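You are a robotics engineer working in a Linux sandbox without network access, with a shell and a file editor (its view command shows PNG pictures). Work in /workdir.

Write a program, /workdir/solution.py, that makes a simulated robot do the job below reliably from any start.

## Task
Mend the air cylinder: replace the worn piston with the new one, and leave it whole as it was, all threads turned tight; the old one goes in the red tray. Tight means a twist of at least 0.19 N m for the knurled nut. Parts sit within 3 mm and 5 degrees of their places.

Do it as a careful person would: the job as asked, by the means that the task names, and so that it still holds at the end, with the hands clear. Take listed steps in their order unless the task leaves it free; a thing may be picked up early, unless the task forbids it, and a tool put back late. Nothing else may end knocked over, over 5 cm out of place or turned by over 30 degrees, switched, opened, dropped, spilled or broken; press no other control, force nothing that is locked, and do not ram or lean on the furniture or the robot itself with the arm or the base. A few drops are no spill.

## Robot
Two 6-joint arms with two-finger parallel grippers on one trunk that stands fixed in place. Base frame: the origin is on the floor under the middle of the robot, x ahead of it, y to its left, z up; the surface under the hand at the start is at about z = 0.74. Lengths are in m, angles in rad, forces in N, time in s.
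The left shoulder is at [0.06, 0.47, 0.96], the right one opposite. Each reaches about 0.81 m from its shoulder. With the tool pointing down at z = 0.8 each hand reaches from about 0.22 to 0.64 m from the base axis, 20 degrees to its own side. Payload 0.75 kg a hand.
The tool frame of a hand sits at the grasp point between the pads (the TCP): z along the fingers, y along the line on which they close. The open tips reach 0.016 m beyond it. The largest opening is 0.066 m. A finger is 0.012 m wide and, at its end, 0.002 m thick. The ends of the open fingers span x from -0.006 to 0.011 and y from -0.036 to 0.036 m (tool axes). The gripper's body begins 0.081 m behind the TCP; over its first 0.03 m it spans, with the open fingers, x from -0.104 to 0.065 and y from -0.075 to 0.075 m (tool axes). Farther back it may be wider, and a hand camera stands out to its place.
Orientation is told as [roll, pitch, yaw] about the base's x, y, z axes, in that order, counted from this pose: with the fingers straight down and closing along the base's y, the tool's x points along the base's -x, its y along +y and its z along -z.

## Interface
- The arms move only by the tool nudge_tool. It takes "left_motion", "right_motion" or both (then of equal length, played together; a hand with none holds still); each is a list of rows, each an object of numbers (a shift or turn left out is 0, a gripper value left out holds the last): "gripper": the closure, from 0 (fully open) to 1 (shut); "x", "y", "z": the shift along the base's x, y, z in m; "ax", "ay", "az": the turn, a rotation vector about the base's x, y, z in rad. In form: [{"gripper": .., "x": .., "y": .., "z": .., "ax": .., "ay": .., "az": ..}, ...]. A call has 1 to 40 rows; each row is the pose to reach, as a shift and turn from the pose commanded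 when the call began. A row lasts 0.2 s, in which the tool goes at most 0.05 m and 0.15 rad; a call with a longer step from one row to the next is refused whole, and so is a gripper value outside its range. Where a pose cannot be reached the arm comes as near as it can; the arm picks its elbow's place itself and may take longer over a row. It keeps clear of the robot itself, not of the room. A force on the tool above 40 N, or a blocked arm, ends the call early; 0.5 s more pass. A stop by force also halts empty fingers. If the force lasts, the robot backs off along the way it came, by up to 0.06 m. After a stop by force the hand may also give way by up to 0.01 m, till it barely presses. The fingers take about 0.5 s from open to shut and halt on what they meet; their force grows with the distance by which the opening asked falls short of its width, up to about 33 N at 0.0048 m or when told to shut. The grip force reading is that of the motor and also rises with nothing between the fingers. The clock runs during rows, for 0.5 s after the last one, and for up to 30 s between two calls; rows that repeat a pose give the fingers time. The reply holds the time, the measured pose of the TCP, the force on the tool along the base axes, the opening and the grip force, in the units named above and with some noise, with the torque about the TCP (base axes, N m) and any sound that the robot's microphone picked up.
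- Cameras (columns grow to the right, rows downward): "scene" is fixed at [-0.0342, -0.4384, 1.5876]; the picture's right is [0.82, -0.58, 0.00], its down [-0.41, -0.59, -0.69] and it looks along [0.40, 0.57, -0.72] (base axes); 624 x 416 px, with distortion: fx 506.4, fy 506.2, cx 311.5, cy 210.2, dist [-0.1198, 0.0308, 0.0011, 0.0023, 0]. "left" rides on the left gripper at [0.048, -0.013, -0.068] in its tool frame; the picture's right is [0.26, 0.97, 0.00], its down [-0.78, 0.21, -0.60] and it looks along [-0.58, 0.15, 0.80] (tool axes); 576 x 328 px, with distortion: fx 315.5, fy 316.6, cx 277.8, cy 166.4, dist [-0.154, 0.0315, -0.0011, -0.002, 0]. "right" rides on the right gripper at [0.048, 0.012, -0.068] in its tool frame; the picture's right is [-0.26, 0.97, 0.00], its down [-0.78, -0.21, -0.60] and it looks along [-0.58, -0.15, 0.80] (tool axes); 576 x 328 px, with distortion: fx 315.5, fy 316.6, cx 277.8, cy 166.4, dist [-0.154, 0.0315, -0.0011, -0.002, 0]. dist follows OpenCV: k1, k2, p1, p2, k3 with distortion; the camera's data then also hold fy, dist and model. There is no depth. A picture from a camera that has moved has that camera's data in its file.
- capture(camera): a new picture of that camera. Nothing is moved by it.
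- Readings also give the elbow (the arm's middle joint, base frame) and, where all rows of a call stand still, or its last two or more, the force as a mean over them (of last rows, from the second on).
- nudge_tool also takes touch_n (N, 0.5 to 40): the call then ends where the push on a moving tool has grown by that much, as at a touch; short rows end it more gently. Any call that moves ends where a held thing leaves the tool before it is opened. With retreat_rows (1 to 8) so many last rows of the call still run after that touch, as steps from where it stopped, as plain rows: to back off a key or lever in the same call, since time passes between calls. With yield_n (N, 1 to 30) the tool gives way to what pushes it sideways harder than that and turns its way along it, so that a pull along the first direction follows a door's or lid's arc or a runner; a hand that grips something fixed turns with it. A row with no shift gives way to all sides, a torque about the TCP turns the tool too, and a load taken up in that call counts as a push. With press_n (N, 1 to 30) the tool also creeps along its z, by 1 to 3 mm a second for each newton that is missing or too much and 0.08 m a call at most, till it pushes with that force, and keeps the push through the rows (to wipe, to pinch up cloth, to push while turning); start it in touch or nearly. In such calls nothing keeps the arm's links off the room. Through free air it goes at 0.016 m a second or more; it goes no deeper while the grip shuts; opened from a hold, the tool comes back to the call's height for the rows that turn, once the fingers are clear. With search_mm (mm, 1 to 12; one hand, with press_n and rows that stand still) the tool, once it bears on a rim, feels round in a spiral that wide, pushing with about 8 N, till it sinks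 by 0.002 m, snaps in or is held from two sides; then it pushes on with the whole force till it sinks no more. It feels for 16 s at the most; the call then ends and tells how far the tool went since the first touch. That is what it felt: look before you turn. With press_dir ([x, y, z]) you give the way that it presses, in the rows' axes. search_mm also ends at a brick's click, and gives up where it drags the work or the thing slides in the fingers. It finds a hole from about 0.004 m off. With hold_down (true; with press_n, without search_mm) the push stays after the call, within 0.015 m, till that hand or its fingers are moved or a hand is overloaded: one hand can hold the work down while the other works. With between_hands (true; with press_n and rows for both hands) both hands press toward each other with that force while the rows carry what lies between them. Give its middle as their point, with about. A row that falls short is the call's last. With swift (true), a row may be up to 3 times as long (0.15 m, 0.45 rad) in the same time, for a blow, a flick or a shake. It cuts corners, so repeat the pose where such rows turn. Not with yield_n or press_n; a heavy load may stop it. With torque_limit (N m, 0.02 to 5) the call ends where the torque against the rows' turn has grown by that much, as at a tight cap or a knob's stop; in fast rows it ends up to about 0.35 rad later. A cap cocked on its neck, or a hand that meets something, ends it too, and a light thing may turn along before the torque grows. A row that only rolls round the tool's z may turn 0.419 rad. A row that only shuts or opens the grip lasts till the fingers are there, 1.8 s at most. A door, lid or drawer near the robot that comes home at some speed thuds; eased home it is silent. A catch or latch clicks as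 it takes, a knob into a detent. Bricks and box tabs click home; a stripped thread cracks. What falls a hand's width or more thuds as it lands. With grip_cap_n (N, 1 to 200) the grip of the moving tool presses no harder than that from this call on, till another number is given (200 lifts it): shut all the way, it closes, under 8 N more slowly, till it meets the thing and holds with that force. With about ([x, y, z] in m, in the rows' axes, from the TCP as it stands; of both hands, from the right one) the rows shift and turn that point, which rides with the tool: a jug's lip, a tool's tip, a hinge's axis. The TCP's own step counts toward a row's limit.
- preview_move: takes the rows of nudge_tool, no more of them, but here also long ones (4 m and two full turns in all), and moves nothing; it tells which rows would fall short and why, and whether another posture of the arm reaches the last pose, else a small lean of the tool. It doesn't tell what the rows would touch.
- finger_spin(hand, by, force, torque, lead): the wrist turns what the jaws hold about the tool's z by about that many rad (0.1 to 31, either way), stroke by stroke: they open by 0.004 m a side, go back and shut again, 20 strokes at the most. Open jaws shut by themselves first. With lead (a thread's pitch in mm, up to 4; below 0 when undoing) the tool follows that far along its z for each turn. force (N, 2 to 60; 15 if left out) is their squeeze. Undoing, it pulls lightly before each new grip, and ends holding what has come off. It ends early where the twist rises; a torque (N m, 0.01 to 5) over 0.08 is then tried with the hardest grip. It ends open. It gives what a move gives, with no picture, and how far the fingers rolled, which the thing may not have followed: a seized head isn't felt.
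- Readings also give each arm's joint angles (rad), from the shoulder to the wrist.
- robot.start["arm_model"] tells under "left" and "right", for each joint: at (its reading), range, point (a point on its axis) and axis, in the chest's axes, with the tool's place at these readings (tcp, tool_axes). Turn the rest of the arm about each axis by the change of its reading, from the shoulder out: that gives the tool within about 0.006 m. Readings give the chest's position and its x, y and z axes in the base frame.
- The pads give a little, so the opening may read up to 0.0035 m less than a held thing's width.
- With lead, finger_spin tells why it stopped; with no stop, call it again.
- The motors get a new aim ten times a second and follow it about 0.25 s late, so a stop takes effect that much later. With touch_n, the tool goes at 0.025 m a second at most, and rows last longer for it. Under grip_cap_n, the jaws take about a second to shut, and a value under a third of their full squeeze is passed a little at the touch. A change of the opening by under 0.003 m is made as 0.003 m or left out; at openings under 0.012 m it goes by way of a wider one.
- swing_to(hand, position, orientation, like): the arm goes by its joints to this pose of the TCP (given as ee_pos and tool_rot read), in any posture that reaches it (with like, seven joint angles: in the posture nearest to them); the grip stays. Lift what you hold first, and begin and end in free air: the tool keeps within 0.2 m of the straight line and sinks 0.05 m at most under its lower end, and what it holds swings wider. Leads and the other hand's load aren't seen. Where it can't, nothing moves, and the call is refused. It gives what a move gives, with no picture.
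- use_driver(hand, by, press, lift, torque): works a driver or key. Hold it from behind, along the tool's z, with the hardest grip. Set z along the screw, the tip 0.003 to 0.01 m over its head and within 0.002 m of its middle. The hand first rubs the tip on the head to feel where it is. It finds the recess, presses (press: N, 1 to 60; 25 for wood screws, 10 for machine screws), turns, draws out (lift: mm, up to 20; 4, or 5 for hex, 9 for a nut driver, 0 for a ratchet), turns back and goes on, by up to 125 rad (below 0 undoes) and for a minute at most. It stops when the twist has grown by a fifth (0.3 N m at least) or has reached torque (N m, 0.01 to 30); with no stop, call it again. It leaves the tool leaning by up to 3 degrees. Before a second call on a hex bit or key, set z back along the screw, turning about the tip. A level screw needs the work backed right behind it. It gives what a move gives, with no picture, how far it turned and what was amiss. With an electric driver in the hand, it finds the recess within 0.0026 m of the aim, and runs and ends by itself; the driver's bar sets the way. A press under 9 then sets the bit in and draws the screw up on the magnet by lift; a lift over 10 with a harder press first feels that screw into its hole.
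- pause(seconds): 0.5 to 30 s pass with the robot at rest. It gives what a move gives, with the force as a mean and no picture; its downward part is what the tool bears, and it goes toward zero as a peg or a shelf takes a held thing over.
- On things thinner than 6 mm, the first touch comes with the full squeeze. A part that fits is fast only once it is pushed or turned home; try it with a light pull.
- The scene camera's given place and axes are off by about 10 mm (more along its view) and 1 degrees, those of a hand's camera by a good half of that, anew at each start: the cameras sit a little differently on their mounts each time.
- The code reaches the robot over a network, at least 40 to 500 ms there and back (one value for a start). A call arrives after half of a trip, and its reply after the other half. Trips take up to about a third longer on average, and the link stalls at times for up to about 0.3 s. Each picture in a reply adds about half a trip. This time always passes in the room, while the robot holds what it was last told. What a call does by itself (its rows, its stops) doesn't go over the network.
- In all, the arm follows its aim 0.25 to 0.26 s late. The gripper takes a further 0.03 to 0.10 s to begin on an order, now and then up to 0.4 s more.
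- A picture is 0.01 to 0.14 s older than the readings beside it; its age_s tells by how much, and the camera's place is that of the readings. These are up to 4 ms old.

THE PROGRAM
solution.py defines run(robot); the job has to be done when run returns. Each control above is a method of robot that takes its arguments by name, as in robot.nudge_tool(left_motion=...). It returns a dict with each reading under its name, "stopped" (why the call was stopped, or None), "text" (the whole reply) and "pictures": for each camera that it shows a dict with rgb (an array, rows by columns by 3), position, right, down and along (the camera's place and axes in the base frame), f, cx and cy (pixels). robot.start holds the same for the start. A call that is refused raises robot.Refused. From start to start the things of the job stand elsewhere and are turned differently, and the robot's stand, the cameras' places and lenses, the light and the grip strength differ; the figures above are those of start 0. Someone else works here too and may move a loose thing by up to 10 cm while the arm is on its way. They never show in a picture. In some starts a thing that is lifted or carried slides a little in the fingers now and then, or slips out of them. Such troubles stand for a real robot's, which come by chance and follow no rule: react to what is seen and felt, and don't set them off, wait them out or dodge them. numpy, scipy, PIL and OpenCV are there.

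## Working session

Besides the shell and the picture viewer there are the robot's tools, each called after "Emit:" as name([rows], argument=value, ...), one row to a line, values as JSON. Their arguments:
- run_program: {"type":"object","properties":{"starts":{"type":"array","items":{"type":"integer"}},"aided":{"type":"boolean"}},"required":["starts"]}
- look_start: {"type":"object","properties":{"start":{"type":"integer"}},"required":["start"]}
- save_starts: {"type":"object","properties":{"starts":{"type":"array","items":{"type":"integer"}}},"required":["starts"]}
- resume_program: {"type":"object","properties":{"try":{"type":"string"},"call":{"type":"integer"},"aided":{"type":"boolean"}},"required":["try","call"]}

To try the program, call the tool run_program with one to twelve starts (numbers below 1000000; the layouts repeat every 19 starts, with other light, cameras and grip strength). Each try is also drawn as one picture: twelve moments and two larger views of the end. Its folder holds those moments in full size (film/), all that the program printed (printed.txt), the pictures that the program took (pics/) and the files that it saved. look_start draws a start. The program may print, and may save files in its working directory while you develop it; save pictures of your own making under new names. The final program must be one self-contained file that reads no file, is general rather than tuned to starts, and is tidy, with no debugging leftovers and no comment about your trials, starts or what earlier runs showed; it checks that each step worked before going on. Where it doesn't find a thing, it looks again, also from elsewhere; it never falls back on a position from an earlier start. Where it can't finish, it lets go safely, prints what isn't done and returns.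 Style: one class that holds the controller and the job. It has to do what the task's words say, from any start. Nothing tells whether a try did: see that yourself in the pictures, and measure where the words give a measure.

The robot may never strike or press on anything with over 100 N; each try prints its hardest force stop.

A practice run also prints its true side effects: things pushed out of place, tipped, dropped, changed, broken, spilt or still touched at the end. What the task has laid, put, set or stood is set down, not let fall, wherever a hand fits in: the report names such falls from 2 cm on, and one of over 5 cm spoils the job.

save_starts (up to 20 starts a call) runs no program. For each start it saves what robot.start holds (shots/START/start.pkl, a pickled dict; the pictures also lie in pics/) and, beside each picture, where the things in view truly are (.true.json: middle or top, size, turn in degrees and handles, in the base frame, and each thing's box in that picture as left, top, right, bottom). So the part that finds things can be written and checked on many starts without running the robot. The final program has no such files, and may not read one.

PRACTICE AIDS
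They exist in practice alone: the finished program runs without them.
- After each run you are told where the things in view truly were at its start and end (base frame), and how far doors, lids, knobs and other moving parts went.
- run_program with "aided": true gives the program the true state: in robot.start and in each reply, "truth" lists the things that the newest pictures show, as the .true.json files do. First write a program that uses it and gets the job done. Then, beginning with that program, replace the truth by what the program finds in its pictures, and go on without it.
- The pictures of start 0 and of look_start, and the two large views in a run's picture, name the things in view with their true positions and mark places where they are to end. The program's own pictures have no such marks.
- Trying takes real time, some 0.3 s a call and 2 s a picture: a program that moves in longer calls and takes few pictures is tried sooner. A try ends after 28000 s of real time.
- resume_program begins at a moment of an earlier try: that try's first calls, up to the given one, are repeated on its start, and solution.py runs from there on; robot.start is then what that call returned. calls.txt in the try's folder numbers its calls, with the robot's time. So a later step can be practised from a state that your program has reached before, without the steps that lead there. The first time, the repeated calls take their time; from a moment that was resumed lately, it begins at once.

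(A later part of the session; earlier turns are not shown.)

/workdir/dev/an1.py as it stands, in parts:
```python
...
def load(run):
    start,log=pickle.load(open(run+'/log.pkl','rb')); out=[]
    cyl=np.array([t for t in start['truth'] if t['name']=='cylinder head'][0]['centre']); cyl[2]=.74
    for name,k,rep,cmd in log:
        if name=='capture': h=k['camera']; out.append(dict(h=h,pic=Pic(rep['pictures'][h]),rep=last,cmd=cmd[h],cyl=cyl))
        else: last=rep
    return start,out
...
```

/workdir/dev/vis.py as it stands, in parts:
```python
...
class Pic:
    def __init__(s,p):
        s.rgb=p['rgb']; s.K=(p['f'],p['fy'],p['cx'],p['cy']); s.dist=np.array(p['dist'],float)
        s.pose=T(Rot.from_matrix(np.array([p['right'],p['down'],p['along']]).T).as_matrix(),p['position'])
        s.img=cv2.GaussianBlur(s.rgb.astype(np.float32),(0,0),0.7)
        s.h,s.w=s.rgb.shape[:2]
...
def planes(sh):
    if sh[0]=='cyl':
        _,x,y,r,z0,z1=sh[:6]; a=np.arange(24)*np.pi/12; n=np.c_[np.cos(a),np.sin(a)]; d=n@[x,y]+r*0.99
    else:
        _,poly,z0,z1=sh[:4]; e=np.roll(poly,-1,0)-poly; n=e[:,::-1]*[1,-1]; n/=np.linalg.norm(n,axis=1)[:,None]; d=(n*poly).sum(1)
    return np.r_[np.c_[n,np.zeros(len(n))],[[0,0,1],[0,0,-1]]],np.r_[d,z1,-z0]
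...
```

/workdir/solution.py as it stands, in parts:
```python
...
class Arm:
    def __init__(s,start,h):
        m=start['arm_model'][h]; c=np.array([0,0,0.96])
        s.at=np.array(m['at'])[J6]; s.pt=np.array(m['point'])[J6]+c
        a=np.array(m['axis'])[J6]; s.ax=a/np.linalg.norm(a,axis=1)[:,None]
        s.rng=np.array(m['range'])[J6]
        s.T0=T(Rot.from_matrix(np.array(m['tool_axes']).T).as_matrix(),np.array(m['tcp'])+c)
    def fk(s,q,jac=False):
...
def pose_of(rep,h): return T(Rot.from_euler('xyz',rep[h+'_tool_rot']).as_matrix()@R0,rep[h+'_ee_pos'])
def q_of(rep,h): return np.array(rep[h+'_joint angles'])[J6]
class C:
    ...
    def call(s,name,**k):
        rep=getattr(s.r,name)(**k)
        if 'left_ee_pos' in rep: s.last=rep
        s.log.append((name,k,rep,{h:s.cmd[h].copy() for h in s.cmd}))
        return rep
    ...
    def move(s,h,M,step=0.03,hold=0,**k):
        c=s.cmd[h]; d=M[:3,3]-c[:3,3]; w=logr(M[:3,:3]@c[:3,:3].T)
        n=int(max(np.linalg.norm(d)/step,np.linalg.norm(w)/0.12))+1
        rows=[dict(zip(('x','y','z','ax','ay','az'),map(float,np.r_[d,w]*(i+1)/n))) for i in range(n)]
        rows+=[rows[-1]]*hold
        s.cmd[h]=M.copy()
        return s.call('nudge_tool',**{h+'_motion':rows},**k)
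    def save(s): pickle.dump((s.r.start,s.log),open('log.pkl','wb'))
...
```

```bash
mkdir -p /workdir/src && cd /workdir && cat > src/a_geom.py <<'EOF'
"""Mend the air cylinder: swap the worn piston for the new one and close the cylinder again.

The hand cameras are calibrated on the fingertips and the arms on the cylinder itself; all parts
are then located by fitting their outlines to the pictures. Poses are 4x4 matrices in a level
world frame that nearly coincides with the robot's base frame.
"""
from types import SimpleNamespace as Record

import cv2
import numpy as np
from scipy.spatial.transform import Rotation

HANDS = ("left", "right")
JOINTS = [0, 1, 3, 4, 5, 6]                   # the readings hold one joint that does not move
TOOL_DOWN = np.diag([-1.0, 1.0, -1.0])
UP = np.array([0.0, 0.0, 1.0])
TABLE = 0.74
WRIST = 0.2                                   # from the wrist's centre to the TCP
FULL_OPENING = 0.066

# Each joint rests where (command - angle) lies within SAG +- FRICTION.
SAG = np.array([0.0, -0.020, -0.006, 0.0, -0.001, 0.0])
FRICTION = np.array([0.0022, 0.0132, 0.0080, 0.0028, 0.0048, 0.0040])


# ---------------------------------------------------------------------------------- geometry

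def turn(vector):
    """The rotation matrix of a rotation vector."""
    return cv2.Rodrigues(np.asarray(vector, float))[0]


def turn_vector(matrix):
    return Rotation.from_matrix(matrix).as_rotvec()


def frame(position=(0, 0, 0), axes=None):
    pose = np.eye(4)
    pose[:3, 3] = position
    if axes is not None:
        pose[:3, :3] = axes
    return pose


def inverse(pose):
    return frame(-pose[:3, :3].T @ pose[:3, 3], pose[:3, :3].T)


def apply(pose, points):
    return np.asarray(points, float) @ pose[:3, :3].T + pose[:3, 3]


def offset(six):
    """The pose made of a shift and a rotation vector."""
    return frame(six[:3], turn(six[3:]))


def offset_of(pose):
    return np.r_[pose[:3, 3], turn_vector(pose[:3, :3])]


def shifted(pose, shift):
    return frame(pose[:3, 3] + shift, pose[:3, :3])


def raised(pose, height):
    return shifted(pose, height * UP)


def between(a, b, share):
    way = turn_vector(b[:3, :3] @ a[:3, :3].T)
    return frame(a[:3, 3] + share * (b[:3, 3] - a[:3, 3]), turn(share * way) @ a[:3, :3])


def norm(vector):
    return float(np.linalg.norm(vector))


def heading(angle):
    return np.array([np.cos(angle), np.sin(angle), 0.0])


def bearing(vector):
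    return float(np.arctan2(vector[1], vector[0]))


def wrap(angle, period=2 * np.pi):
    return (angle + period / 2) % period - period / 2


def tilt_of(pose):
    return float(np.arccos(np.clip(abs(pose[2, 2]), 0, 1)))


def tool_pose(position, yaw, lean=0.0, lean_yaw=None):
    """Fingers down, camera looking toward yaw, fingertips leaning toward lean_yaw."""
    toward = heading(yaw if lean_yaw is None else lean_yaw)
    return frame(position, turn(lean * np.cross(toward, UP)) @ turn(yaw * UP) @ TOOL_DOWN)


def forward(arm, angles):
    """The tool's pose at these joint angles, and its Jacobian."""
    pose, axes, points = np.eye(4), [], []
    for axis, point, angle in zip(arm.axes, arm.points, angles - arm.zero):
        axes.append(pose[:3, :3] @ axis)
        points.append(apply(pose, point))
        rotation = turn(axis * angle)
        pose = pose @ frame(point - rotation @ point, rotation)
    pose = pose @ arm.tool
    axes = np.array(axes)
    return pose, np.r_[np.cross(axes, pose[:3, 3] - np.array(points)).T, axes.T]


def pose_error(goal, pose):
    return np.r_[goal[:3, 3] - pose[:3, 3], turn_vector(goal[:3, :3] @ pose[:3, :3].T)]


def backward(arm, goal, angles):
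    """Joint angles for a tool pose, starting from the given ones, and the error that is left."""
    for _ in range(40):
        pose, jacobian = forward(arm, angles)
        error = pose_error(goal, pose)
        if np.abs(error).max() < 2e-6:
            break
        step = jacobian.T @ np.linalg.solve(jacobian @ jacobian.T + 1e-6 * np.eye(6), error)
        angles = np.clip(angles + step * min(1.0, 0.4 / np.abs(step).max()), *arm.limits)
    return angles, np.abs(error).max()

EOF
cat > src/b_vision.py <<'EOF'

# ---------------------------------------------------------------------------------- shapes

def prism(corners, low, high, edges=True):
    """An upright convex solid; its corners run anticlockwise."""
    corners = np.asarray(corners, float)
    sides = np.roll(corners, -1, 0) - corners
    out = sides[:, ::-1] * [1, -1] / np.linalg.norm(sides, axis=1)[:, None]
    shape = Record(planes=np.r_[np.c_[out, np.zeros(len(out))], [UP, -UP]],
                   reach=np.r_[(out * corners).sum(1), high, -low], round=None, edges=[])
    if edges:
        for a, side in zip(corners, sides):
            shape.edges += [segment(np.r_[a, z], np.r_[a + side, z]) for z in (low, high)]
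    return shape


def plate(half_x, half_y, chamfer, low, high):
    x, y, c = half_x, half_y, chamfer
    return prism([[x, c - y], [x, y - c], [x - c, y], [c - x, y],
                  [-x, y - c], [-x, c - y], [c - x, -y], [x - c, -y]], low, high)


def segment(a, b, dark=0, step=0.003):
    """Points along an edge: place, direction and whether it is darker on its left."""
    count = max(1, int(norm(b - a) / step))
    points = a + (np.arange(count)[:, None] + 0.5) / count * (b - a)
    return np.c_[points, np.tile(np.r_[(b - a) / norm(b - a), dark], (count, 1))]


def circle(centre, radius, z, dark=0):
    angles = np.linspace(0, 2 * np.pi, max(14, int(2 * np.pi * radius / 0.0027)), endpoint=False)
    cos, sin, one = np.cos(angles), np.sin(angles), np.ones(len(angles))
    return np.c_[centre[0] + radius * cos, centre[1] + radius * sin, z * one, -sin, cos, 0 * one, dark * one]


def ring(centre, radius, z, dark=0):
    """A round edge that hides nothing."""
    return Record(planes=None, round=None, edges=[circle(centre, radius, z, dark)])


def rod(centre, radius, low, high, dark=0, ends=(True, True), sides=True):
    """An upright round solid."""
    angles = np.arange(20) * np.pi / 10
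    shape = prism(np.asarray(centre) + radius * np.c_[np.cos(angles), np.sin(angles)], low, high, False)
    shape.round = Record(centre=np.asarray(centre, float), radius=radius, low=low, high=high,
                         dark=dark, ends=ends, sides=sides)
    return shape


def round_edges(solid, eye):
    """The rims of a round solid and its two side lines as seen from the eye."""
    edges, view = [], eye[:2] - solid.centre
    if solid.ends[0]:
        edges.append(circle(solid.centre, solid.radius, solid.low, solid.dark))
    if solid.ends[1]:
        rim = circle(solid.centre, solid.radius, solid.high, solid.dark)
        rim[(rim[:, :2] - solid.centre) @ view > solid.radius ** 2, 6] = 0
        edges.append(rim)
    if solid.sides and norm(view) > solid.radius:
        for side in (1, -1):
            angle = bearing(view) + side * np.arccos(solid.radius / norm(view))
            foot = solid.centre + solid.radius * heading(angle)[:2]
            ends = [np.r_[foot, solid.low], np.r_[foot, solid.high]][::side]
            edges.append(segment(*ends, dark=solid.dark))
    return edges


def hidden(points, eye, shapes):
    covered = np.zeros(len(points), bool)
    for shape in shapes:
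        if shape.planes is not None:
            slope = (points - eye) @ shape.planes.T
            slope[np.abs(slope) < 1e-12] = 1e-12
            hit = (shape.reach - 0.0002 - shape.planes @ eye) / slope
            enter = np.where(slope < 0, hit, 0).max(1)
            covered |= np.where(slope > 0, hit, 1).min(1).clip(max=1) > enter.clip(min=0)
    return covered


def finger_edges(opening):
    """The straight edges of both fingertips in the tool frame."""
    lines = [((0.0087, 0.0030, 0.0135), (0.0132, 0.0128, -0.0090), 0.0018),
             ((-0.0001, 0.0, 0.0161), (0.0066, 0.0, 0.0160), 0.0011),
             ((-0.0196, 0.0049, -0.0339), (-0.0022, 0.0001, 0.0148), 0.0026)]
    edges = []
    for side in (1, -1):
        for a, b, step in lines:
            ends = [(np.array(p) + [0, opening / 2, 0]) * [1, side, 1] for p in (a, b)]
            edges.append(segment(*ends[::-side], dark=1, step=step))
    return np.concatenate(edges)


# ---------------------------------------------------------------------------------- pictures

def make_view(picture):
    rgb = np.asarray(picture["rgb"], np.float32)
    axes = np.array([picture["right"], picture["down"], picture["along"]], float).T
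    lens = np.array([[picture["f"], 0, picture["cx"]], [0, picture.get("fy", picture["f"]), picture["cy"]], [0, 0, 1]])
    return Record(image=cv2.GaussianBlur(rgb, (0, 0), 0.7), lens=lens,
                  dist=np.array(picture.get("dist", np.zeros(5)), float),
                  pose=frame(picture["position"], Rotation.from_matrix(axes).as_matrix()),
                  free=np.ones(rgb.shape[:2], np.uint8), size=np.array(rgb.shape[1::-1]))


def project(view, points):
    """Pixels of points given in the camera's frame."""
    depth = np.maximum(points[..., 2], 1e-3)
    x, y = points[..., 0] / depth, points[..., 1] / depth
    r2 = np.minimum(x * x + y * y, 2.5)
    k1, k2, p1, p2, k3 = view.dist
    gain = 1 + r2 * (k1 + r2 * (k2 + r2 * k3))
    bent = np.stack([x * gain + 2 * p1 * x * y + p2 * (r2 + 2 * x * x),
                     y * gain + p1 * (r2 + 2 * y * y) + 2 * p2 * x * y], -1)
    return bent * np.diag(view.lens)[:2] + view.lens[:2, 2]


def rays(view, pixels):
    """Unit directions of pixels in the camera's frame."""
    flat = cv2.undistortPointsIter(np.asarray(pixels, float).reshape(-1, 1, 2), view.lens, view.dist,
                                   None, None, (3, 30, 1e-9)).reshape(-1, 2)
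    lines = np.c_[flat, np.ones(len(flat))]
    return lines / np.linalg.norm(lines, axis=1)[:, None]


def sample(image, pixels, border=cv2.BORDER_REPLICATE):
    pixels = pixels.astype(np.float32)
    return cv2.remap(image, pixels[..., 0], pixels[..., 1], cv2.INTER_LINEAR, borderMode=border)


def mask_fingers(view, mount, opening):
    """Mark the pixels that the fingers cover."""
    outline = np.array([(-0.032, 0.008, -0.068), (-0.0196, 0.0049, -0.034), (-0.0017, 0, 0.016), (0.0082, 0, 0.016),
                        (0.0082, 0.002, 0.016), (0.0142, 0.015, -0.014), (0.021, 0.06, -0.014), (-0.032, 0.06, -0.068)])
    share = np.linspace(0, 1, 8, endpoint=False)[:, None, None]
    outline = (outline + share * (np.roll(outline, -1, 0) - outline)).transpose(1, 0, 2).reshape(-1, 3)
    for side in (1, -1):
        pixels = project(view, apply(inverse(mount), (outline + [0, opening / 2, 0]) * [1, side, 1]))
        cv2.fillPoly(view.free, [np.clip(pixels, -3000, 3000).round().astype(np.int32)], 0)
    view.free = cv2.erode(view.free, np.ones((7, 7), np.uint8))


def in_view(view, pixels):
    inside = ((pixels > 3) & (pixels < view.size - 4)).all(-1)
    spot = np.clip(pixels.round().astype(int), 0, view.size - 1)
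    return inside & (view.free[spot[..., 1], spot[..., 0]] > 0)


def edge_pixels(view, pose, edges):
    """Pixels and normals of edge points; pose leads from the thing's frame to the camera's."""
    pixels = project(view, apply(pose, edges[:, :3]))
    along = project(view, apply(pose, edges[:, :3] + 1e-4 * edges[:, 3:6])) - pixels
    return pixels, along[:, ::-1] * [-1, 1] / (np.linalg.norm(along, axis=1)[:, None] + 1e-9)


def visible_edges(view, shapes, pose, others=()):
    """The edge points of a thing that neither it nor the others, as (shapes, pose), hide."""
    eye = inverse(pose)[:3, 3]
    edges = np.concatenate([edge for shape in shapes
                            for edge in (round_edges(shape.round, eye) if shape.round else shape.edges)])
    edges = edges[in_view(view, project(view, apply(pose, edges[:, :3])))]
    edges = edges[~hidden(edges[:, :3], eye, shapes)]
    for other, other_pose in others:
        back = inverse(other_pose)
        edges = edges[~hidden(apply(back @ pose, edges[:, :3]), back[:3, 3], other)]
    return edges


def nearest_edges(view, pixels, normals, dark, window):
    """For each pixel, the distance along its normal to the picture's edge and that edge's strength."""
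    steps = np.arange(-window - 1, window + 1.01, 0.5)
    line = pixels[:, None] + steps[None, :, None] * normals[:, None]
    aside = (normals[:, ::-1] * [1, -1])[:, None]
    profile = sum(sample(view.image, line + k * aside) for k in (-1, 0, 1)) / 3
    change, steps = profile[:, 2:] - profile[:, :-2], steps[1:-1]
    slope = np.where(dark[:, None] * change.sum(2) < 0, 0.0, np.sqrt((change ** 2).mean(2)))
    inner = slope[:, 1:-1]
    merit = ((inner >= slope[:, 2:]) & (inner > slope[:, :-2])) * np.sqrt(inner) * np.exp(-(steps[1:-1] / window) ** 2)
    row, best = np.arange(len(pixels)), merit.argmax(1) + 1
    a, b, c = slope[row, best - 1], slope[row, best], slope[row, best + 1]
    distance = steps[best] + np.clip(0.25 * (a - c) / np.minimum(a - 2 * b + c, -1e-6), -0.5, 0.5)
    return distance, np.where(merit.max(1) > 0, b, 0.0)


def fit_edges(view, edges_at, pose, spread, windows=(5, 3, 2, 2), prior=None):
    """Refine a pose (thing to camera) so that the thing's edges meet the picture's.

    spread is the covariance, or the six deviations, of the prior pose in the thing's own frame.
    """
    spread = np.asarray(spread, float)
    belief = np.linalg.inv(spread) if spread.ndim == 2 else np.diag(spread ** -2.0)
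    prior = pose if prior is None else prior
    result = Record(pose=pose, score=0.0, count=0, information=np.zeros((6, 6)))
    for window in windows:
        edges = edges_at(result.pose)
        if len(edges) < 12:
            return Record(pose=pose, score=0.0, count=0, information=np.zeros((6, 6)))
        pixels, normals = edge_pixels(view, result.pose, edges)
        distance, strength = nearest_edges(view, pixels, normals, edges[:, 6], window)
        moved = [project(view, apply(result.pose @ offset(1e-5 * unit), edges[:, :3])) for unit in np.eye(6)]
        jacobian = np.stack([((m - pixels) * normals).sum(1) / 1e-5 for m in moved], 1)
        so_far, step = offset_of(inverse(prior) @ result.pose), np.zeros(6)
        for _ in range(5):
            miss = distance - jacobian @ step
            weight = (strength > 2) * strength / (strength + 8) / (1 + (4 * miss / window) ** 2) * (2 / window) ** 2
            information = jacobian.T @ (jacobian * weight[:, None])
            step = np.linalg.solve(information + belief, jacobian.T @ (weight * distance) - belief @ so_far)
        met = (np.abs(distance - jacobian @ step) < 1) & (strength > 2.5)
        result = Record(pose=result.pose @ offset(step), score=float(met.mean()), count=int(met.sum()),
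                        information=information)
    return result


def edge_maps(image, blur):
    """For 16 directions, how clearly each pixel lies on an edge across it: any edge, and one that brightens."""
    smooth = cv2.GaussianBlur(image, (0, 0), blur)
    gx, gy = (cv2.Sobel(smooth, -1, *order) * blur / 8 for order in ((1, 0), (0, 1)))
    xx, xy, yy = (gx * gx).mean(2), (gx * gy).mean(2), (gy * gy).mean(2)
    power, light_x, light_y = xx + yy + 1e-6, gx.sum(2), gy.sum(2)
    clear = np.sqrt(power) / (np.sqrt(power) + 5)
    maps = []
    for angle in np.arange(16) * np.pi / 8:
        c, s = float(np.cos(angle)), float(np.sin(angle))
        across = ((c * c * xx + 2 * c * s * xy + s * s * yy) / power) ** 3 * clear
        maps.append((across, across * (c * light_x + s * light_y > 0)))
    return np.array(maps, np.float32)


def direction_index(normals):
    return np.round(np.arctan2(normals[:, 1], normals[:, 0]) / (np.pi / 8)).astype(int) % 16


def peaks(score, count, radius):
    """The best places (column, row) in a score map, kept apart by the radius."""
    score, found = score.copy(), []
    for _ in range(count):
        row, column = np.unravel_index(score.argmax(), score.shape)
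        found.append((float(score[row, column]), np.array([column, row])))
        cv2.circle(score, (int(column), int(row)), int(radius), -1.0, -1)
    return found


def slide_edges(view, edges_at, poses, reach, count=3):
    """Slide each pose across the picture by up to reach pixels; the best results, best first."""
    maps = edge_maps(view.image, 1.5)
    maps[:, :, view.free == 0] = 0.15
    maps = np.pad(maps, ((0, 0), (0, 0), (reach, reach), (reach, reach)), constant_values=0.15)
    found = []
    for pose in poses:
        edges = edges_at(pose)
        if len(edges) < 12:
            continue
        pixels, normals = edge_pixels(view, pose, edges)
        total = sum(maps[k, int(dark), y:y + 2 * reach + 1:2, x:x + 2 * reach + 1:2]
                    for (x, y), k, dark in zip(pixels.round().astype(int), direction_index(normals), edges[:, 6]))
        for score, spot in peaks(total / len(edges), count, 4):
            a, b = rays(view, [pixels.mean(0), pixels.mean(0) + 2 * spot - reach])
            found.append((score, frame(axes=turn(np.cross(a, b))) @ pose))
    return [pose for _, pose in sorted(found, key=lambda item: -item[0])[:count]]

EOF
cat > dev/t_fing.py <<'EOF'
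import pickle,time
for f in ('a_geom','b_vision'): exec(open(f'/workdir/src/{f}.py').read())
np.set_printoptions(precision=2,suppress=True,linewidth=200)
def pose_of(rep,h): return frame(rep[h+'_ee_pos'],Rotation.from_euler('xyz',rep[h+'_tool_rot']).as_matrix()@TOOL_DOWN)
out=[];ims=[]
for i in range(19):
    d=pickle.load(open(f'shots/{i}/start.pkl','rb'))
    for h in HANDS:
        t=time.time()
        v=make_view(d['pictures'][h]); X0=inverse(pose_of(d,h))@v.pose
        E=finger_edges(0.066)
        def at(pose): return E[in_view(v,project(v,apply(pose,E[:,:3])))]
        c=slide_edges(v,at,[frame((0,0,z))@inverse(X0) for z in np.arange(-.021,.022,.003)],60,4)
        r=max((fit_edges(v,at,p,[.01,.01,.01,.015,.015,.015],(10,7,5,3,2,2),prior=inverse(X0)) for p in c),key=lambda r:r.score)
        x=offset_of(inverse(X0)@inverse(r.pose))*1e3; out.append(x)
        print(i,h[0],'%.2f'%r.score,r.count,x,np.sqrt(np.diag(np.linalg.inv(r.information)))*1e3,'%.1f'%(time.time()-t))
        if i in(0,8,17,13):
            mask_fingers(v,inverse(r.pose),.066); im=v.image.copy(); im[v.free==0,1]+=60; ims.append(im.clip(0,255).astype(np.uint8))
print(np.mean(out,0),np.std(out,0))
cv2.imwrite('/tmp/a.png',cv2.resize(np.vstack([np.hstack(ims[:4]),np.hstack(ims[4:])]),None,fx=.7,fy=.7)[...,::-1])
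EOF
python3 dev/t_fing.py
```

```text
0 l 0.96 71 [  3.96   5.25  18.18 -14.45   0.27   4.98] [0.05 0.08 0.16 3.38 4.15 2.15] 1.1
0 r 1.00 76 [-2.61  1.   -2.27 -3.01 10.78  2.02] [0.09 0.09 0.22 4.15 5.66 3.43] 0.9
1 l 0.96 73 [  1.93   3.54   2.22  -2.26  -2.32 -10.99] [0.08 0.09 0.2  3.85 5.08 2.93] 0.4
1 r 0.96 72 [-0.29  3.88  5.92 -8.73 -3.11  2.72] [0.08 0.08 0.19 3.81 5.09 2.84] 0.3
2 l 0.95 70 [ 2.26 -0.1  10.88 -7.98  8.2   2.79] [0.07 0.09 0.17 3.75 5.06 2.97] 0.4
2 r 0.91 68 [-0.41  1.78  1.95  0.3   2.49 -1.16] [0.1  0.09 0.24 4.52 6.12 3.41] 0.6
3 l 0.95 71 [ 1.11  1.55  3.94 -1.79  9.01 -4.81] [0.08 0.09 0.2  3.99 5.59 3.27] 0.5
3 r 0.95 71 [ 2.44 -0.43 -3.2   8.4  -3.23 -1.46] [0.1  0.09 0.24 4.51 6.13 3.64] 0.4
4 l 0.91 69 [-2.85 -2.59 -9.48  1.52  3.14  5.9 ] [0.12 0.1  0.26 4.69 6.57 4.36] 0.5
4 r 0.96 71 [ 0.94 -2.94  0.95 -3.64  2.45 -6.41] [0.09 0.09 0.21 4.09 5.73 3.5 ] 0.9
5 l 0.95 72 [  1.91   2.44 -11.68 -12.42   3.19   7.44] [0.1  0.11 0.25 4.6  6.68 4.26] 0.5
5 r 1.00 75 [ 2.35  3.24  5.12  7.11  4.14 -2.94] [0.07 0.08 0.19 3.64 4.91 2.72] 0.4
6 l 0.91 68 [0.22 2.42 4.45 2.69 5.36 0.19] [0.08 0.09 0.2  3.76 5.1  3.06] 0.4
6 r 0.99 73 [ 3.68 -0.7   2.88 -8.62  4.18  1.89] [0.09 0.08 0.21 3.94 5.55 3.21] 0.4
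7 l 0.85 62 [ 5.4  -7.46 -2.37  8.51  0.32  6.77] [0.11 0.15 0.25 5.85 8.18 6.27] 1.0
7 r 0.96 70 [ 2.96 -1.68 12.98 -7.12 -3.06 -1.48] [0.07 0.08 0.17 3.7  4.92 2.68] 0.5
8 l 0.96 73 [-0.72  1.1  -0.27 -9.01  1.98 -2.91] [0.09 0.09 0.22 3.97 5.41 3.3 ] 0.4
8 r 0.96 73 [ 4.16  3.83 -6.41  0.25  1.67  1.02] [0.1  0.09 0.25 4.12 5.73 3.34] 0.4
9 l 0.89 64 [ 2.1  -3.63  8.79  2.46  5.14 -6.07] [0.09 0.1  0.19 4.38 6.44 3.53] 0.4
9 r 0.95 72 [  1.36   1.39 -13.12   0.09 -10.23  -0.45] [0.11 0.09 0.27 4.5  6.61 3.94] 0.4
10 l 0.97 72 [ 5.48 -5.76 -3.2   1.37  6.67 -5.96] [0.11 0.13 0.23 5.49 7.37 5.01] 0.4
10 r 0.97 73 [-5.97  2.49  5.06 -1.84  1.15  8.33] [0.07 0.09 0.18 3.7  5.   3.  ] 0.3
11 l 0.97 74 [-3.44  3.98  3.46  3.29  1.33 -0.9 ] [0.08 0.08 0.21 3.66 4.94 2.76] 0.3
11 r 1.00 76 [ 1.13  3.65 -0.44 -1.55  1.34  5.93] [0.09 0.08 0.22 3.93 5.3  3.04] 0.3
12 l 0.95 72 [-2.63  1.31  0.53  2.02  1.78  9.78] [0.09 0.08 0.22 3.87 5.39 3.11] 0.3
12 r 0.95 70 [ 1.11  0.12  3.78  8.01  5.22 -3.91] [0.09 0.09 0.2  4.02 5.44 3.2 ] 0.4
13 l 0.91 68 [ 0.45 -2.65 -1.69 -4.58  2.26 -2.56] [0.11 0.1  0.26 4.78 6.01 3.91] 0.4
13 r 1.00 76 [  2.54   4.68   1.61  -7.27   0.8  -12.47] [0.08 0.08 0.21 3.85 4.98 2.85] 0.4
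14 l 0.89 66 [ -2.44  -0.43   5.88  -4.47   2.05 -11.57] [0.08 0.09 0.2  4.04 5.61 3.22] 0.4
14 r 0.92 70 [ -1.53   1.82  -1.35   1.51 -10.57  -9.77] [0.1  0.1  0.22 4.42 6.09 3.77] 0.4
15 l 0.96 70 [ 2.15 -6.22 -2.87  1.7   8.65 -8.16] [0.11 0.11 0.23 5.02 7.02 4.67] 0.3
15 r 1.00 76 [-0.83  3.19 -6.22 -1.78  7.55 -2.89] [0.09 0.09 0.24 4.29 5.79 3.34] 1.2
16 l 0.89 68 [ 1.69  6.    4.34  2.52 -2.59 -2.04] [0.08 0.08 0.2  3.69 4.96 2.85] 0.5
16 r 0.85 62 [ 3.17 -1.52 11.04  3.26  8.31 -0.74] [0.09 0.09 0.19 4.02 5.65 3.59] 0.3
17 l 0.96 68 [ 2.9  -1.24 16.58 -0.77  7.91  0.91] [0.07 0.1  0.17 4.29 5.46 3.09] 0.3
17 r 0.97 72 [ -2.23  -2.79   1.55  -6.93  -2.43 -10.32] [0.09 0.1  0.22 4.47 5.92 3.8 ] 0.3
18 l 0.88 65 [-5.32 -1.85  2.25  7.1   0.97  1.62] [0.11 0.09 0.3  4.35 6.73 3.8 ] 0.4
18 r 0.92 70 [-4.92  3.29 -5.51  2.8  -0.78  1.47] [0.1  0.1  0.23 4.33 6.08 3.79] 1.0
[ 0.56  0.53  1.69 -1.14  2.11 -1.22] [2.84 3.21 6.82 5.65 4.71 5.64]
```

View /tmp/a.png

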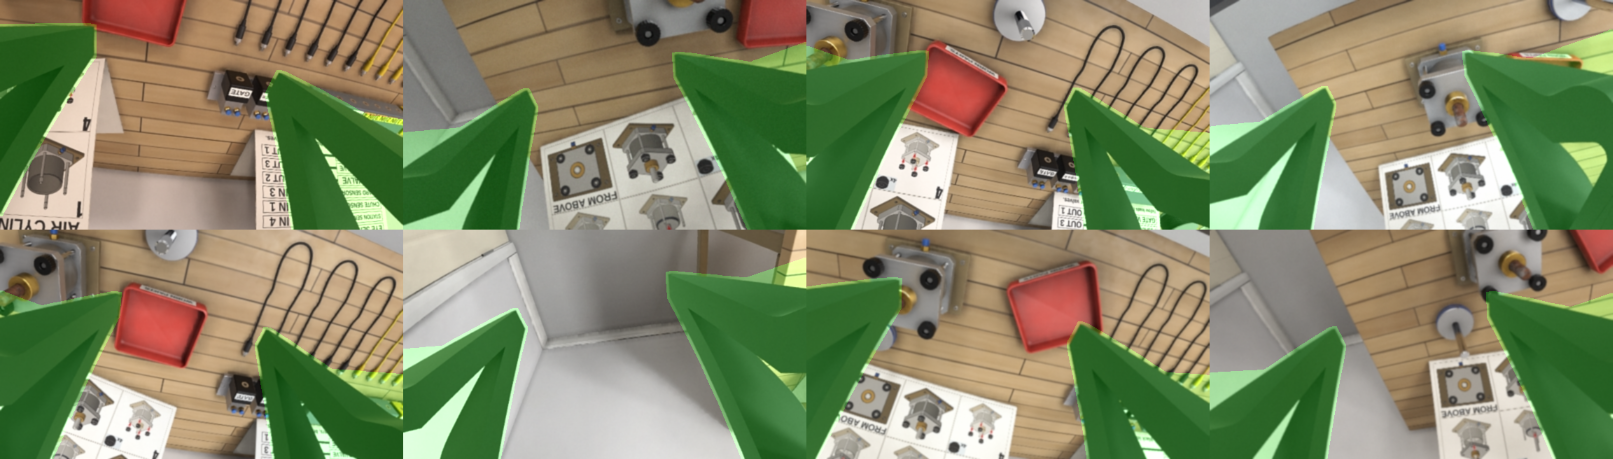

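```bash
cd /workdir && cat > src/c_parts.py <<'EOF'

# ---------------------------------------------------------------------------------- the parts
# The cylinder's and the head's frames lie in the head's top face, a nut's and a piston's in its foot.

HEAD_TOP = 0.098                              # above the bench
STUDS = [np.array([x, y, 0.0]) for x in (-0.038, 0.038) for y in (-0.038, 0.038)]
STUD_TOP = 0.014
NUT_HEIGHT = 0.017
PISTON_FOOT = -0.068
PISTON_HEIGHT = 0.125


def nut_shapes(x=0.0, y=0.0, z=0.0):
    return [rod((x, y), 0.01225, z + 0.006, z + NUT_HEIGHT, dark=1), ring((x, y), 0.0043, z + NUT_HEIGHT)]


NUT = nut_shapes()
HEAD = [plate(0.05, 0.05, 0.0085, -0.015, 0.0), rod((0, 0), 0.018, 0.0, 0.0157 + 0.0005)]
BASE = [plate(0.05, 0.05, 0.008, -0.088, -0.068), prism([[.056, -.072], [.056, .072], [-.056, .072], [-.056, -.072]], -0.098, -0.088)]
BARREL = [rod((0, 0), 0.0435, -0.068, -0.016)]
ROD_END = [rod((0, 0), 0.008, 0.0175, 0.0555)]

EOF
cat > src/d_ctrl.py <<'EOF'

class CylinderRepair:
    """Controls both arms and does the job."""

    def __init__(self, robot):
        self.robot = robot
        self.reading = robot.start
        self.arms = {hand: self.make_arm(hand) for hand in HANDS}
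        for hand in HANDS:
            self.arms[hand].command = self.arms[hand].angles + SAG
        self.cylinder = None
        self.fitted = Record(nuts=set(range(4)), head=True, piston=True)

    # ------------------------------------------------------------------------------ arm state

    def make_arm(self, hand):
        model, chest = self.robot.start["arm_model"][hand], np.array(self.robot.start["chest position"])
        axes = np.array(model["axis"])[JOINTS]
        arm = Record(axes=axes / np.linalg.norm(axes, axis=1)[:, None], points=np.array(model["point"])[JOINTS] + chest,
                     zero=np.array(model["at"])[JOINTS], limits=np.array(model["range"])[JOINTS].T,
                     tool=frame(model["tcp"] + chest, Rotation.from_matrix(np.array(model["tool_axes"]).T).as_matrix()),
                     errors=np.zeros(15), covariance=None, sightings=[], mount=None, belief=None, sag=SAG.copy())
        arm.shoulder = arm.points[1]
        arm.angles = self.read_angles(arm, hand)
        return arm

    def read_pose(self, hand):
        axes = Rotation.from_euler("xyz", self.reading[hand + "_tool_rot"]).as_matrix() @ TOOL_DOWN
        return frame(self.reading[hand + "_ee_pos"], axes)

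    def read_angles(self, arm, hand):
        """Joint angles refined by the tool's pose, which reads more finely."""
        angles, pose = np.array(self.reading[hand + "_joint angles"])[JOINTS], self.read_pose(hand)
        now, jacobian = forward(arm, angles)
        weighted = jacobian.T * np.array([1e-4] * 3 + [1e-3] * 3) ** -2.0
        return angles + np.linalg.solve(weighted @ jacobian + np.eye(6) * 1e-3 ** -2, weighted @ pose_error(pose, now))

    def call(self, name, **arguments):
        reply = getattr(self.robot, name)(**arguments)
        if "left_ee_pos" in reply:
            self.reading = reply
            for hand, arm in self.arms.items():
                arm.angles = self.read_angles(arm, hand)
        return reply

    def true_pose(self, hand, angles=None, errors=None):
        """Where the tool truly is: the readings, corrected by the joints' and the base's errors."""
        arm = self.arms[hand]
        errors = arm.errors if errors is None else errors
        return shifted(forward(arm, (arm.angles if angles is None else angles) + errors[:6])[0], errors[6:9])

    def mount(self, hand, errors=None):
        arm = self.arms[hand]
        return arm.mount @ offset(-(arm.errors if errors is None else errors)[9:])

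    def solve(self, hand, goal, near=None):
        """The joint readings at which the tool truly has this pose, or None if there are none."""
        arm = self.arms[hand]
        near = arm.angles if near is None else near
        angles, error = backward(arm, shifted(goal, -arm.errors[6:9]), near + arm.errors[:6])
        return angles - arm.errors[:6] if error < 1e-4 else None

    def opening(self, hand):
        return self.reading[hand + "_opening"]

    # ------------------------------------------------------------------------------ motion

    def send(self, hand, commands, opening=None, **options):
        """Play joint commands as rows of tool poses, then learn how far each joint lags its command."""
        arm = self.arms[hand]
        origin, before = forward(arm, arm.command)[0], arm.angles
        rows = [dict(zip(("x", "y", "z", "ax", "ay", "az"), map(float, pose_error(forward(arm, command)[0], origin))))
                for command in commands]
        if opening is not None:
            rows[0]["gripper"] = float(np.clip(1 - opening / FULL_OPENING, 0, 1))
        reply = self.call("nudge_tool", **{hand + "_motion": rows}, **options)
        arm.command = commands[-1]
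        return reply

    def learn_sag(self, hand, sense, gain):
        arm = self.arms[hand]
        lag = arm.command - arm.angles - arm.sag
        arm.sag += gain * np.where(sense != 0, lag - sense * FRICTION, lag - np.clip(lag, -FRICTION, FRICTION))

    def follow(self, hand, poses, opening=None, learn=True, **options):
        """Lead the tool through these true poses, one row each, pushing every joint through its friction."""
        arm = self.arms[hand]
        angles, lead, commands = arm.angles, np.clip(arm.command - arm.angles - arm.sag, -FRICTION, FRICTION), []
        sense = np.zeros(6)
        for pose in poses:
            following = self.solve(hand, pose, angles)
            if following is None:
                raise RuntimeError("a pose is out of the %s arm's reach" % hand)
            lead = np.clip(lead + (following - angles) * FRICTION / 0.0008, -FRICTION, FRICTION)
            sense = np.where(np.abs(lead) >= FRICTION, np.sign(lead), 0)
            angles = following
            commands.append(angles + arm.sag + lead)
        for first in range(0, len(commands), 40):
            reply = self.send(hand, commands[first:first + 40], opening, **options)
            if reply["stopped"]:
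                break
        if learn and not reply["stopped"]:
            self.learn_sag(hand, sense, 0.4)
        return reply

    def move(self, hand, goal, speed=0.12, **options):
        """Go straight to a true pose, easing in and out."""
        start = self.true_pose(hand)
        way = pose_error(goal, start)
        count = int(1.4 * max(norm(way[:3]) / (0.2 * speed), norm(way[3:]) / 0.085)) + 1
        share = np.arange(1, count + 1) / count
        share = 0.2 * share + 0.8 * share * share * (3 - 2 * share)
        return self.follow(hand, [between(start, goal, s) for s in share], **options)

    def settle(self, hand, goal, tolerance=0.0006, point=(0, 0, 0), tries=6):
        """Creep onto a pose until a point of the tool lies within the tolerance of its place."""
        arm, point = self.arms[hand], np.asarray(point, float)
        for attempt in range(tries + 1):
            here = self.true_pose(hand)
            error = pose_error(goal @ frame(point), here @ frame(point))
            if attempt == tries or (norm(error[:2]) < tolerance and abs(error[2]) < 2.5 * tolerance and norm(error[3:]) < 0.02):
                break
            jacobian = forward(arm, arm.angles + arm.errors[:6])[1]
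            jacobian[:3] += np.cross(jacobian[3:].T, here[:3, :3] @ point).T
            weighted = jacobian.T * np.array([0.0002, 0.0002, 0.0005, 0.006, 0.006, 0.006]) ** -2.0
            effort = np.diag(np.array([0.02, 0.006, 0.008, 0.02, 0.02, 0.05]) ** -2.0)
            step = np.linalg.solve(weighted @ jacobian + effort, weighted @ error)
            sense = np.where(np.abs(step) > 0.0007, np.sign(step), 0)
            command = np.where(sense != 0, arm.angles + step + arm.sag + sense * FRICTION, arm.command)
            self.send(hand, [(arm.command + command) / 2, command])
            self.learn_sag(hand, sense, 0.7)
        return norm(error[:2])

    def set_opening(self, hand, opening, **options):
        return self.send(hand, [self.arms[hand].command], opening, **options)

    # ------------------------------------------------------------------------------ calibration

    def calibrate_camera(self, hand, picture):
        """Find the camera's place on the hand from the open fingers in its picture."""
        arm, view = self.arms[hand], make_view(picture)
        nominal, fingers = inverse(view.pose) @ self.read_pose(hand), finger_edges(self.opening(hand))

        def edges_at(pose):
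            return fingers[in_view(view, project(view, apply(pose, fingers[:, :3])))]

        guesses = slide_edges(view, edges_at, [raised(nominal, z) for z in np.arange(-0.024, 0.025, 0.003)], 60, 4)
        fit = max((fit_edges(view, edges_at, guess, [0.01] * 3 + [0.008] * 3, (10, 7, 5, 3, 2, 2), nominal)
                   for guess in guesses), key=lambda fit: fit.score)
        arm.mount = inverse(fit.pose)
        arm.belief = np.diag(np.array([0.03, 0.004, 0.004, 0.06, 0.06, 0.04, 0.012, 0.012, 0.005] + [0.01] * 6) ** -2.0)
        arm.belief[9:, 9:] += fit.information
        arm.covariance = np.linalg.inv(arm.belief)
        return fit.score > 0.75

    def camera_pose(self, hand, angles=None, errors=None):
        arm = self.arms[hand]
        errors = arm.errors if errors is None else errors
        return self.true_pose(hand, angles, errors) @ offset(errors[9:]) @ arm.mount

    def mount(self, hand):
        return offset(self.arms[hand].errors[9:]) @ self.arms[hand].mount

    def look(self, hand):
        """A picture from a hand, with the camera's true pose and the fingers masked."""
        view = make_view(self.call("capture", camera=hand)["pictures"][hand])
        view.told, view.pose, view.hand, view.angles = view.pose, self.camera_pose(hand), hand, self.arms[hand].angles
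        mask_fingers(view, self.mount(hand), self.opening(hand))
        return view

    def sensitivity(self, hand, angles, thing):
        """How a thing seems displaced, in its own frame, for each of the arm's errors."""
        errors = self.arms[hand].errors
        base = inverse(thing) @ self.camera_pose(hand, angles)
        return np.stack([offset_of(base @ inverse(self.camera_pose(hand, angles, errors + 1e-5 * unit)) @ thing) / 1e-5
                         for unit in np.eye(len(errors))], 1)

    def recalibrate(self, hand):
        """Fit the arm's errors to all its sightings of the cylinder."""
        arm = self.arms[hand]
        for _ in range(2 if len(arm.sightings) < 4 else 1):
            total, pull = arm.belief.copy(), -arm.belief @ arm.errors
            for seen in arm.sightings:
                miss = offset_of(inverse(self.cylinder) @ self.camera_pose(hand, seen.angles) @ seen.pose)
                if seen.jacobian is None or len(arm.sightings) < 5:
                    seen.jacobian = self.sensitivity(hand, seen.angles, self.cylinder)
                total += seen.jacobian.T @ seen.weight @ seen.jacobian
                pull += seen.jacobian.T @ seen.weight @ miss
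            arm.covariance = np.linalg.inv(total)
            arm.errors = arm.errors + arm.covariance @ pull

    def cylinder_shapes(self):
        shapes = BASE + BARREL + (HEAD if self.fitted.head else [])
        shapes += ROD_END if self.fitted.piston else []
        for index in self.fitted.nuts:
            shapes += nut_shapes(*STUDS[index])
        return shapes

    def sight_cylinder(self, view, others=(), search=False):
        """Fit the cylinder in a hand's picture and improve that arm's calibration by it."""
        hand, arm, shapes = view.hand, self.arms[view.hand], self.cylinder_shapes()
        expected = inverse(view.pose) @ self.cylinder
        jacobian = self.sensitivity(hand, view.angles, self.cylinder)
        noise = np.diag(np.array([0.0003] * 3 + [0.0012] * 3) ** 2)
        spread = 4 * jacobian @ arm.covariance @ jacobian.T + 25 * noise
        covers = [(other, inverse(view.pose) @ pose) for other, pose in others]

        def edges_at(pose):
            return visible_edges(view, shapes, pose, covers)

        guesses, windows = [expected], (5, 3, 2, 2)
        if search:
            trials = [shifted(expected @ frame(axes=turn(yaw * UP)), expected[:3, 3] * scale)
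                      for yaw in (-0.07, 0, 0.07) for scale in (-0.06, 0, 0.06)]
            guesses, windows = slide_edges(view, edges_at, trials, 70), (10, 8, 6, 4, 3, 2, 2)
        fit = max((fit_edges(view, edges_at, guess, spread, windows, expected) for guess in guesses), key=lambda fit: fit.score)
        fit.miss = offset_of(inverse(expected) @ fit.pose)
        if fit.score > 0.45:
            weight = fit.information @ np.linalg.inv(np.eye(6) + noise @ fit.information)
            arm.sightings.append(Record(angles=view.angles, pose=fit.pose, weight=weight, jacobian=None))
            self.recalibrate(hand)
            view.pose = self.camera_pose(hand, view.angles)
        return fit

    def outward(self, hand, point):
        """The bearing of a point from the arm's shoulder."""
        return bearing(point - self.arms[hand].shoulder)

    def least_lean(self, hand, point, stretch=0.59):
        """How far the fingers must lean outward for the wrist to stay this near the shoulder."""
        arm = self.arms[hand]
        away = point - arm.errors[6:9] - arm.shoulder
        for lean in np.arange(0, 1.3, 0.005):
            if np.hypot(norm(away[:2]) - WRIST * np.sin(lean), away[2] + WRIST * np.cos(lean)) < stretch:
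                return float(lean)
        return np.inf

    def view_pose(self, hand, point, distance, swing=0.0, lean=0.0):
        """A tool pose from which the camera sees the point clear of the fingers."""
        out = self.outward(hand, point)
        for extra in np.arange(0, 1.0, 0.02):
            pose = tool_pose(point, out + swing, lean + extra, out)
            pose = pose @ frame((0.2 * distance + 0.008, 0, -distance))
            if self.least_lean(hand, pose[:3, 3], 0.58) <= lean + extra:
                break
        return pose

    def calibrate_arm(self, hand):
        top = self.cylinder[:3, 3]
        for number, (distance, swing, lean) in enumerate(((0.13, 0, 0.1), (0.11, 0.9, 0), (0.12, 0, 0.3), (0.11, -0.9, 0))):
            self.move(hand, self.view_pose(hand, top, distance, swing, lean))
            self.sight_cylinder(self.look(hand), search=number < 3)
EOF
cat > dev/hooks.py <<'EOF'

import pickle, time, os
np.set_printoptions(precision=4,suppress=True,linewidth=220)
_LOG=open('dev.log','w',buffering=1)
def log(*a): print(*a,file=_LOG)
def mm(v): return np.round(np.asarray(v)*1e3,1)
def overlay(view,items,name,sc=2):
    im=cv2.resize((255*(view.image.clip(0,255)/255.)**.75).astype(np.uint8),None,fx=sc,fy=sc,interpolation=cv2.INTER_CUBIC)
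    for (shapes,pose),col in zip(items,((0,255,0),(255,0,255),(0,255,255),(255,255,0))*3):
        e=visible_edges(view,shapes,pose,[i for i in items if i[0] is not shapes])
        for p in project(view,apply(pose,e[:,:3])): cv2.circle(im,tuple(np.round((p+.5)*sc-.5).astype(int).tolist()),1,col,-1)
    cv2.imwrite(name,im[...,::-1])
class Dev(CylinderRepair):
    n=0
    truth=None
    def call(self,name,**k):
        rep=super().call(name,**k); self.n+=1
        if rep.get('truth'): self.truth=rep['truth']
        if name=='capture':
            self.__dict__.setdefault('caps',[]).append(dict(n=self.n,hand=k['camera'],truth=rep.get('truth'),pic=rep['pictures'][k['camera']],
               pose=self.camera_pose(k['camera']) if k['camera'] in HANDS else None,tool=self.true_pose(k['camera']) if k['camera'] in HANDS else None,
               opening=self.opening(k['camera']) if k['camera'] in HANDS else None))
        extra=[l for l in rep['text'].split('\n') if not l.startswith(('clock','left_','right_','chest','left joints','right joints','taken'))]
        opts={a:b for a,b in k.items() if 'motion' not in a}
        if extra or (opts and name!='capture'): log(' #%d t=%s'%(self.n,rep.get('clock')),name,opts,'|',' / '.join(extra))
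        return rep
    def show(self,h,tag='',goal=None):
        a=self.arms[h]; P=self.true_pose(h); r=self.reading
        log('#%d'%self.n,tag,'pos',mm(P[:3,3]-(self.cylinder[:3,3] if goal is None else goal[:3,3])),'z',P[:3,2].round(3),'q7 %.2f'%a.angles[5],'lag',mm(a.command-a.angles-SAG),'sag',mm(a.sag-SAG),'F',r[h+'_ft_force'],'M',r[h+'_ft_torque'],'open',r[h+'_opening'],r[h+'_finger_force'])
    def tr(self,name): return [(t['centre'],t['yaw'],t['tilt']) for t in self.truth if t['name']==name and 'centre' in t]
    def sight_cylinder(self,view,others=(),search=False):
        f=super().sight_cylinder(view,others,search)
        log('#%d'%self.n,'sight',view.hand,'%.2f'%f.score,f.count,mm(f.miss),'err',mm(self.arms[view.hand].errors))
        return f
    def dump(self,name):
        d={k:v for k,v in self.__dict__.items() if k not in('robot','reading','caps')}
        pickle.dump(d,open(name+'.pkl','wb')); log('STATE',name,'at call',self.n)
    def save_caps(self): pickle.dump(self.__dict__.get('caps',[]),open('caps.pkl','wb'))
    @classmethod
    def load(cls,robot,path):
        s=cls.__new__(cls); s.__dict__.update(pickle.load(open(path,'rb'))); s.robot=robot; s.reading=robot.start
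        return s
EOF
cat > dev/e3.py <<'EOF'
def run(robot):
    j=Dev(robot); j.truth=robot.start['truth']
    try: go(j,robot)
    finally: j.save_caps()
def go(j,robot):
    c=j.tr('cylinder head')[0][0]; j.cylinder=frame((c[0],c[1],TABLE+HEAD_TOP))
    for h in HANDS: j.calibrate_camera(h,robot.start['pictures'][h])
    j.move('left',tool_pose((0.3,0.33,1.05),-0.5))
    h='right'
    j.calibrate_arm(h)
    nut=apply(j.cylinder,STUDS[0]); out=j.outward(h,nut)
    g=tool_pose(nut+0.019*UP,out)
    j.move(h,raised(g,0.05),opening=0.04); j.show(h,'above',raised(g,.05))
    for k in range(5):
        j.settle(h,raised(g,0.05),0.0001,tries=1); j.show(h,'settle',raised(g,.05))
    j.sight_cylinder(j.look(h))
    j.move(h,g,0.05); j.show(h,'down',g)
    for k in range(4):
        j.settle(h,g,0.0001,tries=1); j.show(h,'settle',g)
    j.sight_cylinder(j.look(h))
    j.dump('s1')
    for k in range(6):
        r=j.call('finger_spin',hand=h,by=-12.0,force=15,lead=-1.25,torque=0.5)
        j.show(h,'spun',g); j.look(h); log(j.tr('knurled nut'))
        if j.opening(h)<0.027: break
    j.dump('s2')
EOF
cat > dev/build.sh <<'EOF'
#!/bin/bash
cd /workdir; cat src/*.py dev/hooks.py "$@" > solution.py; python3 -m py_compile solution.py
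EOF
chmod +x dev/build.sh; dev/build.sh dev/e3.py
```

```text
(no output)
```

Emit:
run_program(starts=[0], aided=true)

```text
start 0: the program ran to its end; ended at 387 s after 34 calls; force stops 0; side effects: none; picture: runs/004_start0/film.png
truly, at the start (base frame, m): new piston middle [0.231, 0.255, 0.802], turned -117.0 degrees; cylinder head middle [0.326, -0.01, 0.839], turned -90.0 degrees; knurled nut middle [0.288, 0.028, 0.846], turned -90.0 degrees; knurled nut middle [0.364, 0.028, 0.846], turned -90.0 degrees; knurled nut middle [0.288, -0.048, 0.846], turned -90.0 degrees; knurled nut middle [0.364, -0.048, 0.846], turned -90.0 degrees; worn piston middle [0.326, -0.01, 0.832], turned -90.0 degrees; red tray top [0.376, 0.187, 0.744], turned -95.0 degrees; red tray middle [0.376, 0.187, 0.755], turned -95.0 degrees; cylinder leaflet middle [0.635, -0.053, 0.873], turned -79.0 degrees; black plug middle [0.412, 0.365, 0.746], turned -90.0 degrees; black lead middle [0.288, 0.39, 0.743]; black plug middle [0.412, 0.415, 0.746], turned -90.0 degrees; black plug middle [0.412, 0.465, 0.746], turned -90.0 degrees; black lead middle [0.288, 0.49, 0.743]; black plug middle [0.412, 0.515, 0.746], turned -90.0 degrees
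truly, at the end (base frame, m): new piston middle [0.231, 0.255, 0.802], turned -117.0 degrees; cylinder head middle [0.326, -0.01, 0.839], turned -90.0 degrees; knurled nut middle [0.288, 0.028, 0.846], turned -90.0 degrees; knurled nut middle [0.364, 0.028, 0.846], turned -90.0 degrees; knurled nut middle [0.288, -0.048, 0.853], turned -38.0 degrees; knurled nut middle [0.364, -0.048, 0.846], turned -90.0 degrees; worn piston middle [0.326, -0.01, 0.832], turned -92.0 degrees; red tray top [0.376, 0.187, 0.744], turned -95.0 degrees; red tray middle [0.376, 0.187, 0.755], turned -95.0 degrees; black lead middle [0.288, 0.39, 0.743]; black plug middle [0.412, 0.365, 0.746], turned -90.0 degrees; cylinder leaflet middle [0.635, -0.053, 0.873], turned -79.0 degrees; black plug middle [0.412, 0.415, 0.746], turned -90.0 degrees; black lead middle [0.288, 0.49, 0.743]; black plug middle [0.412, 0.465, 0.746], turned -90.0 degrees; black plug middle [0.412, 0.515, 0.746], turned -90.0 degrees
```

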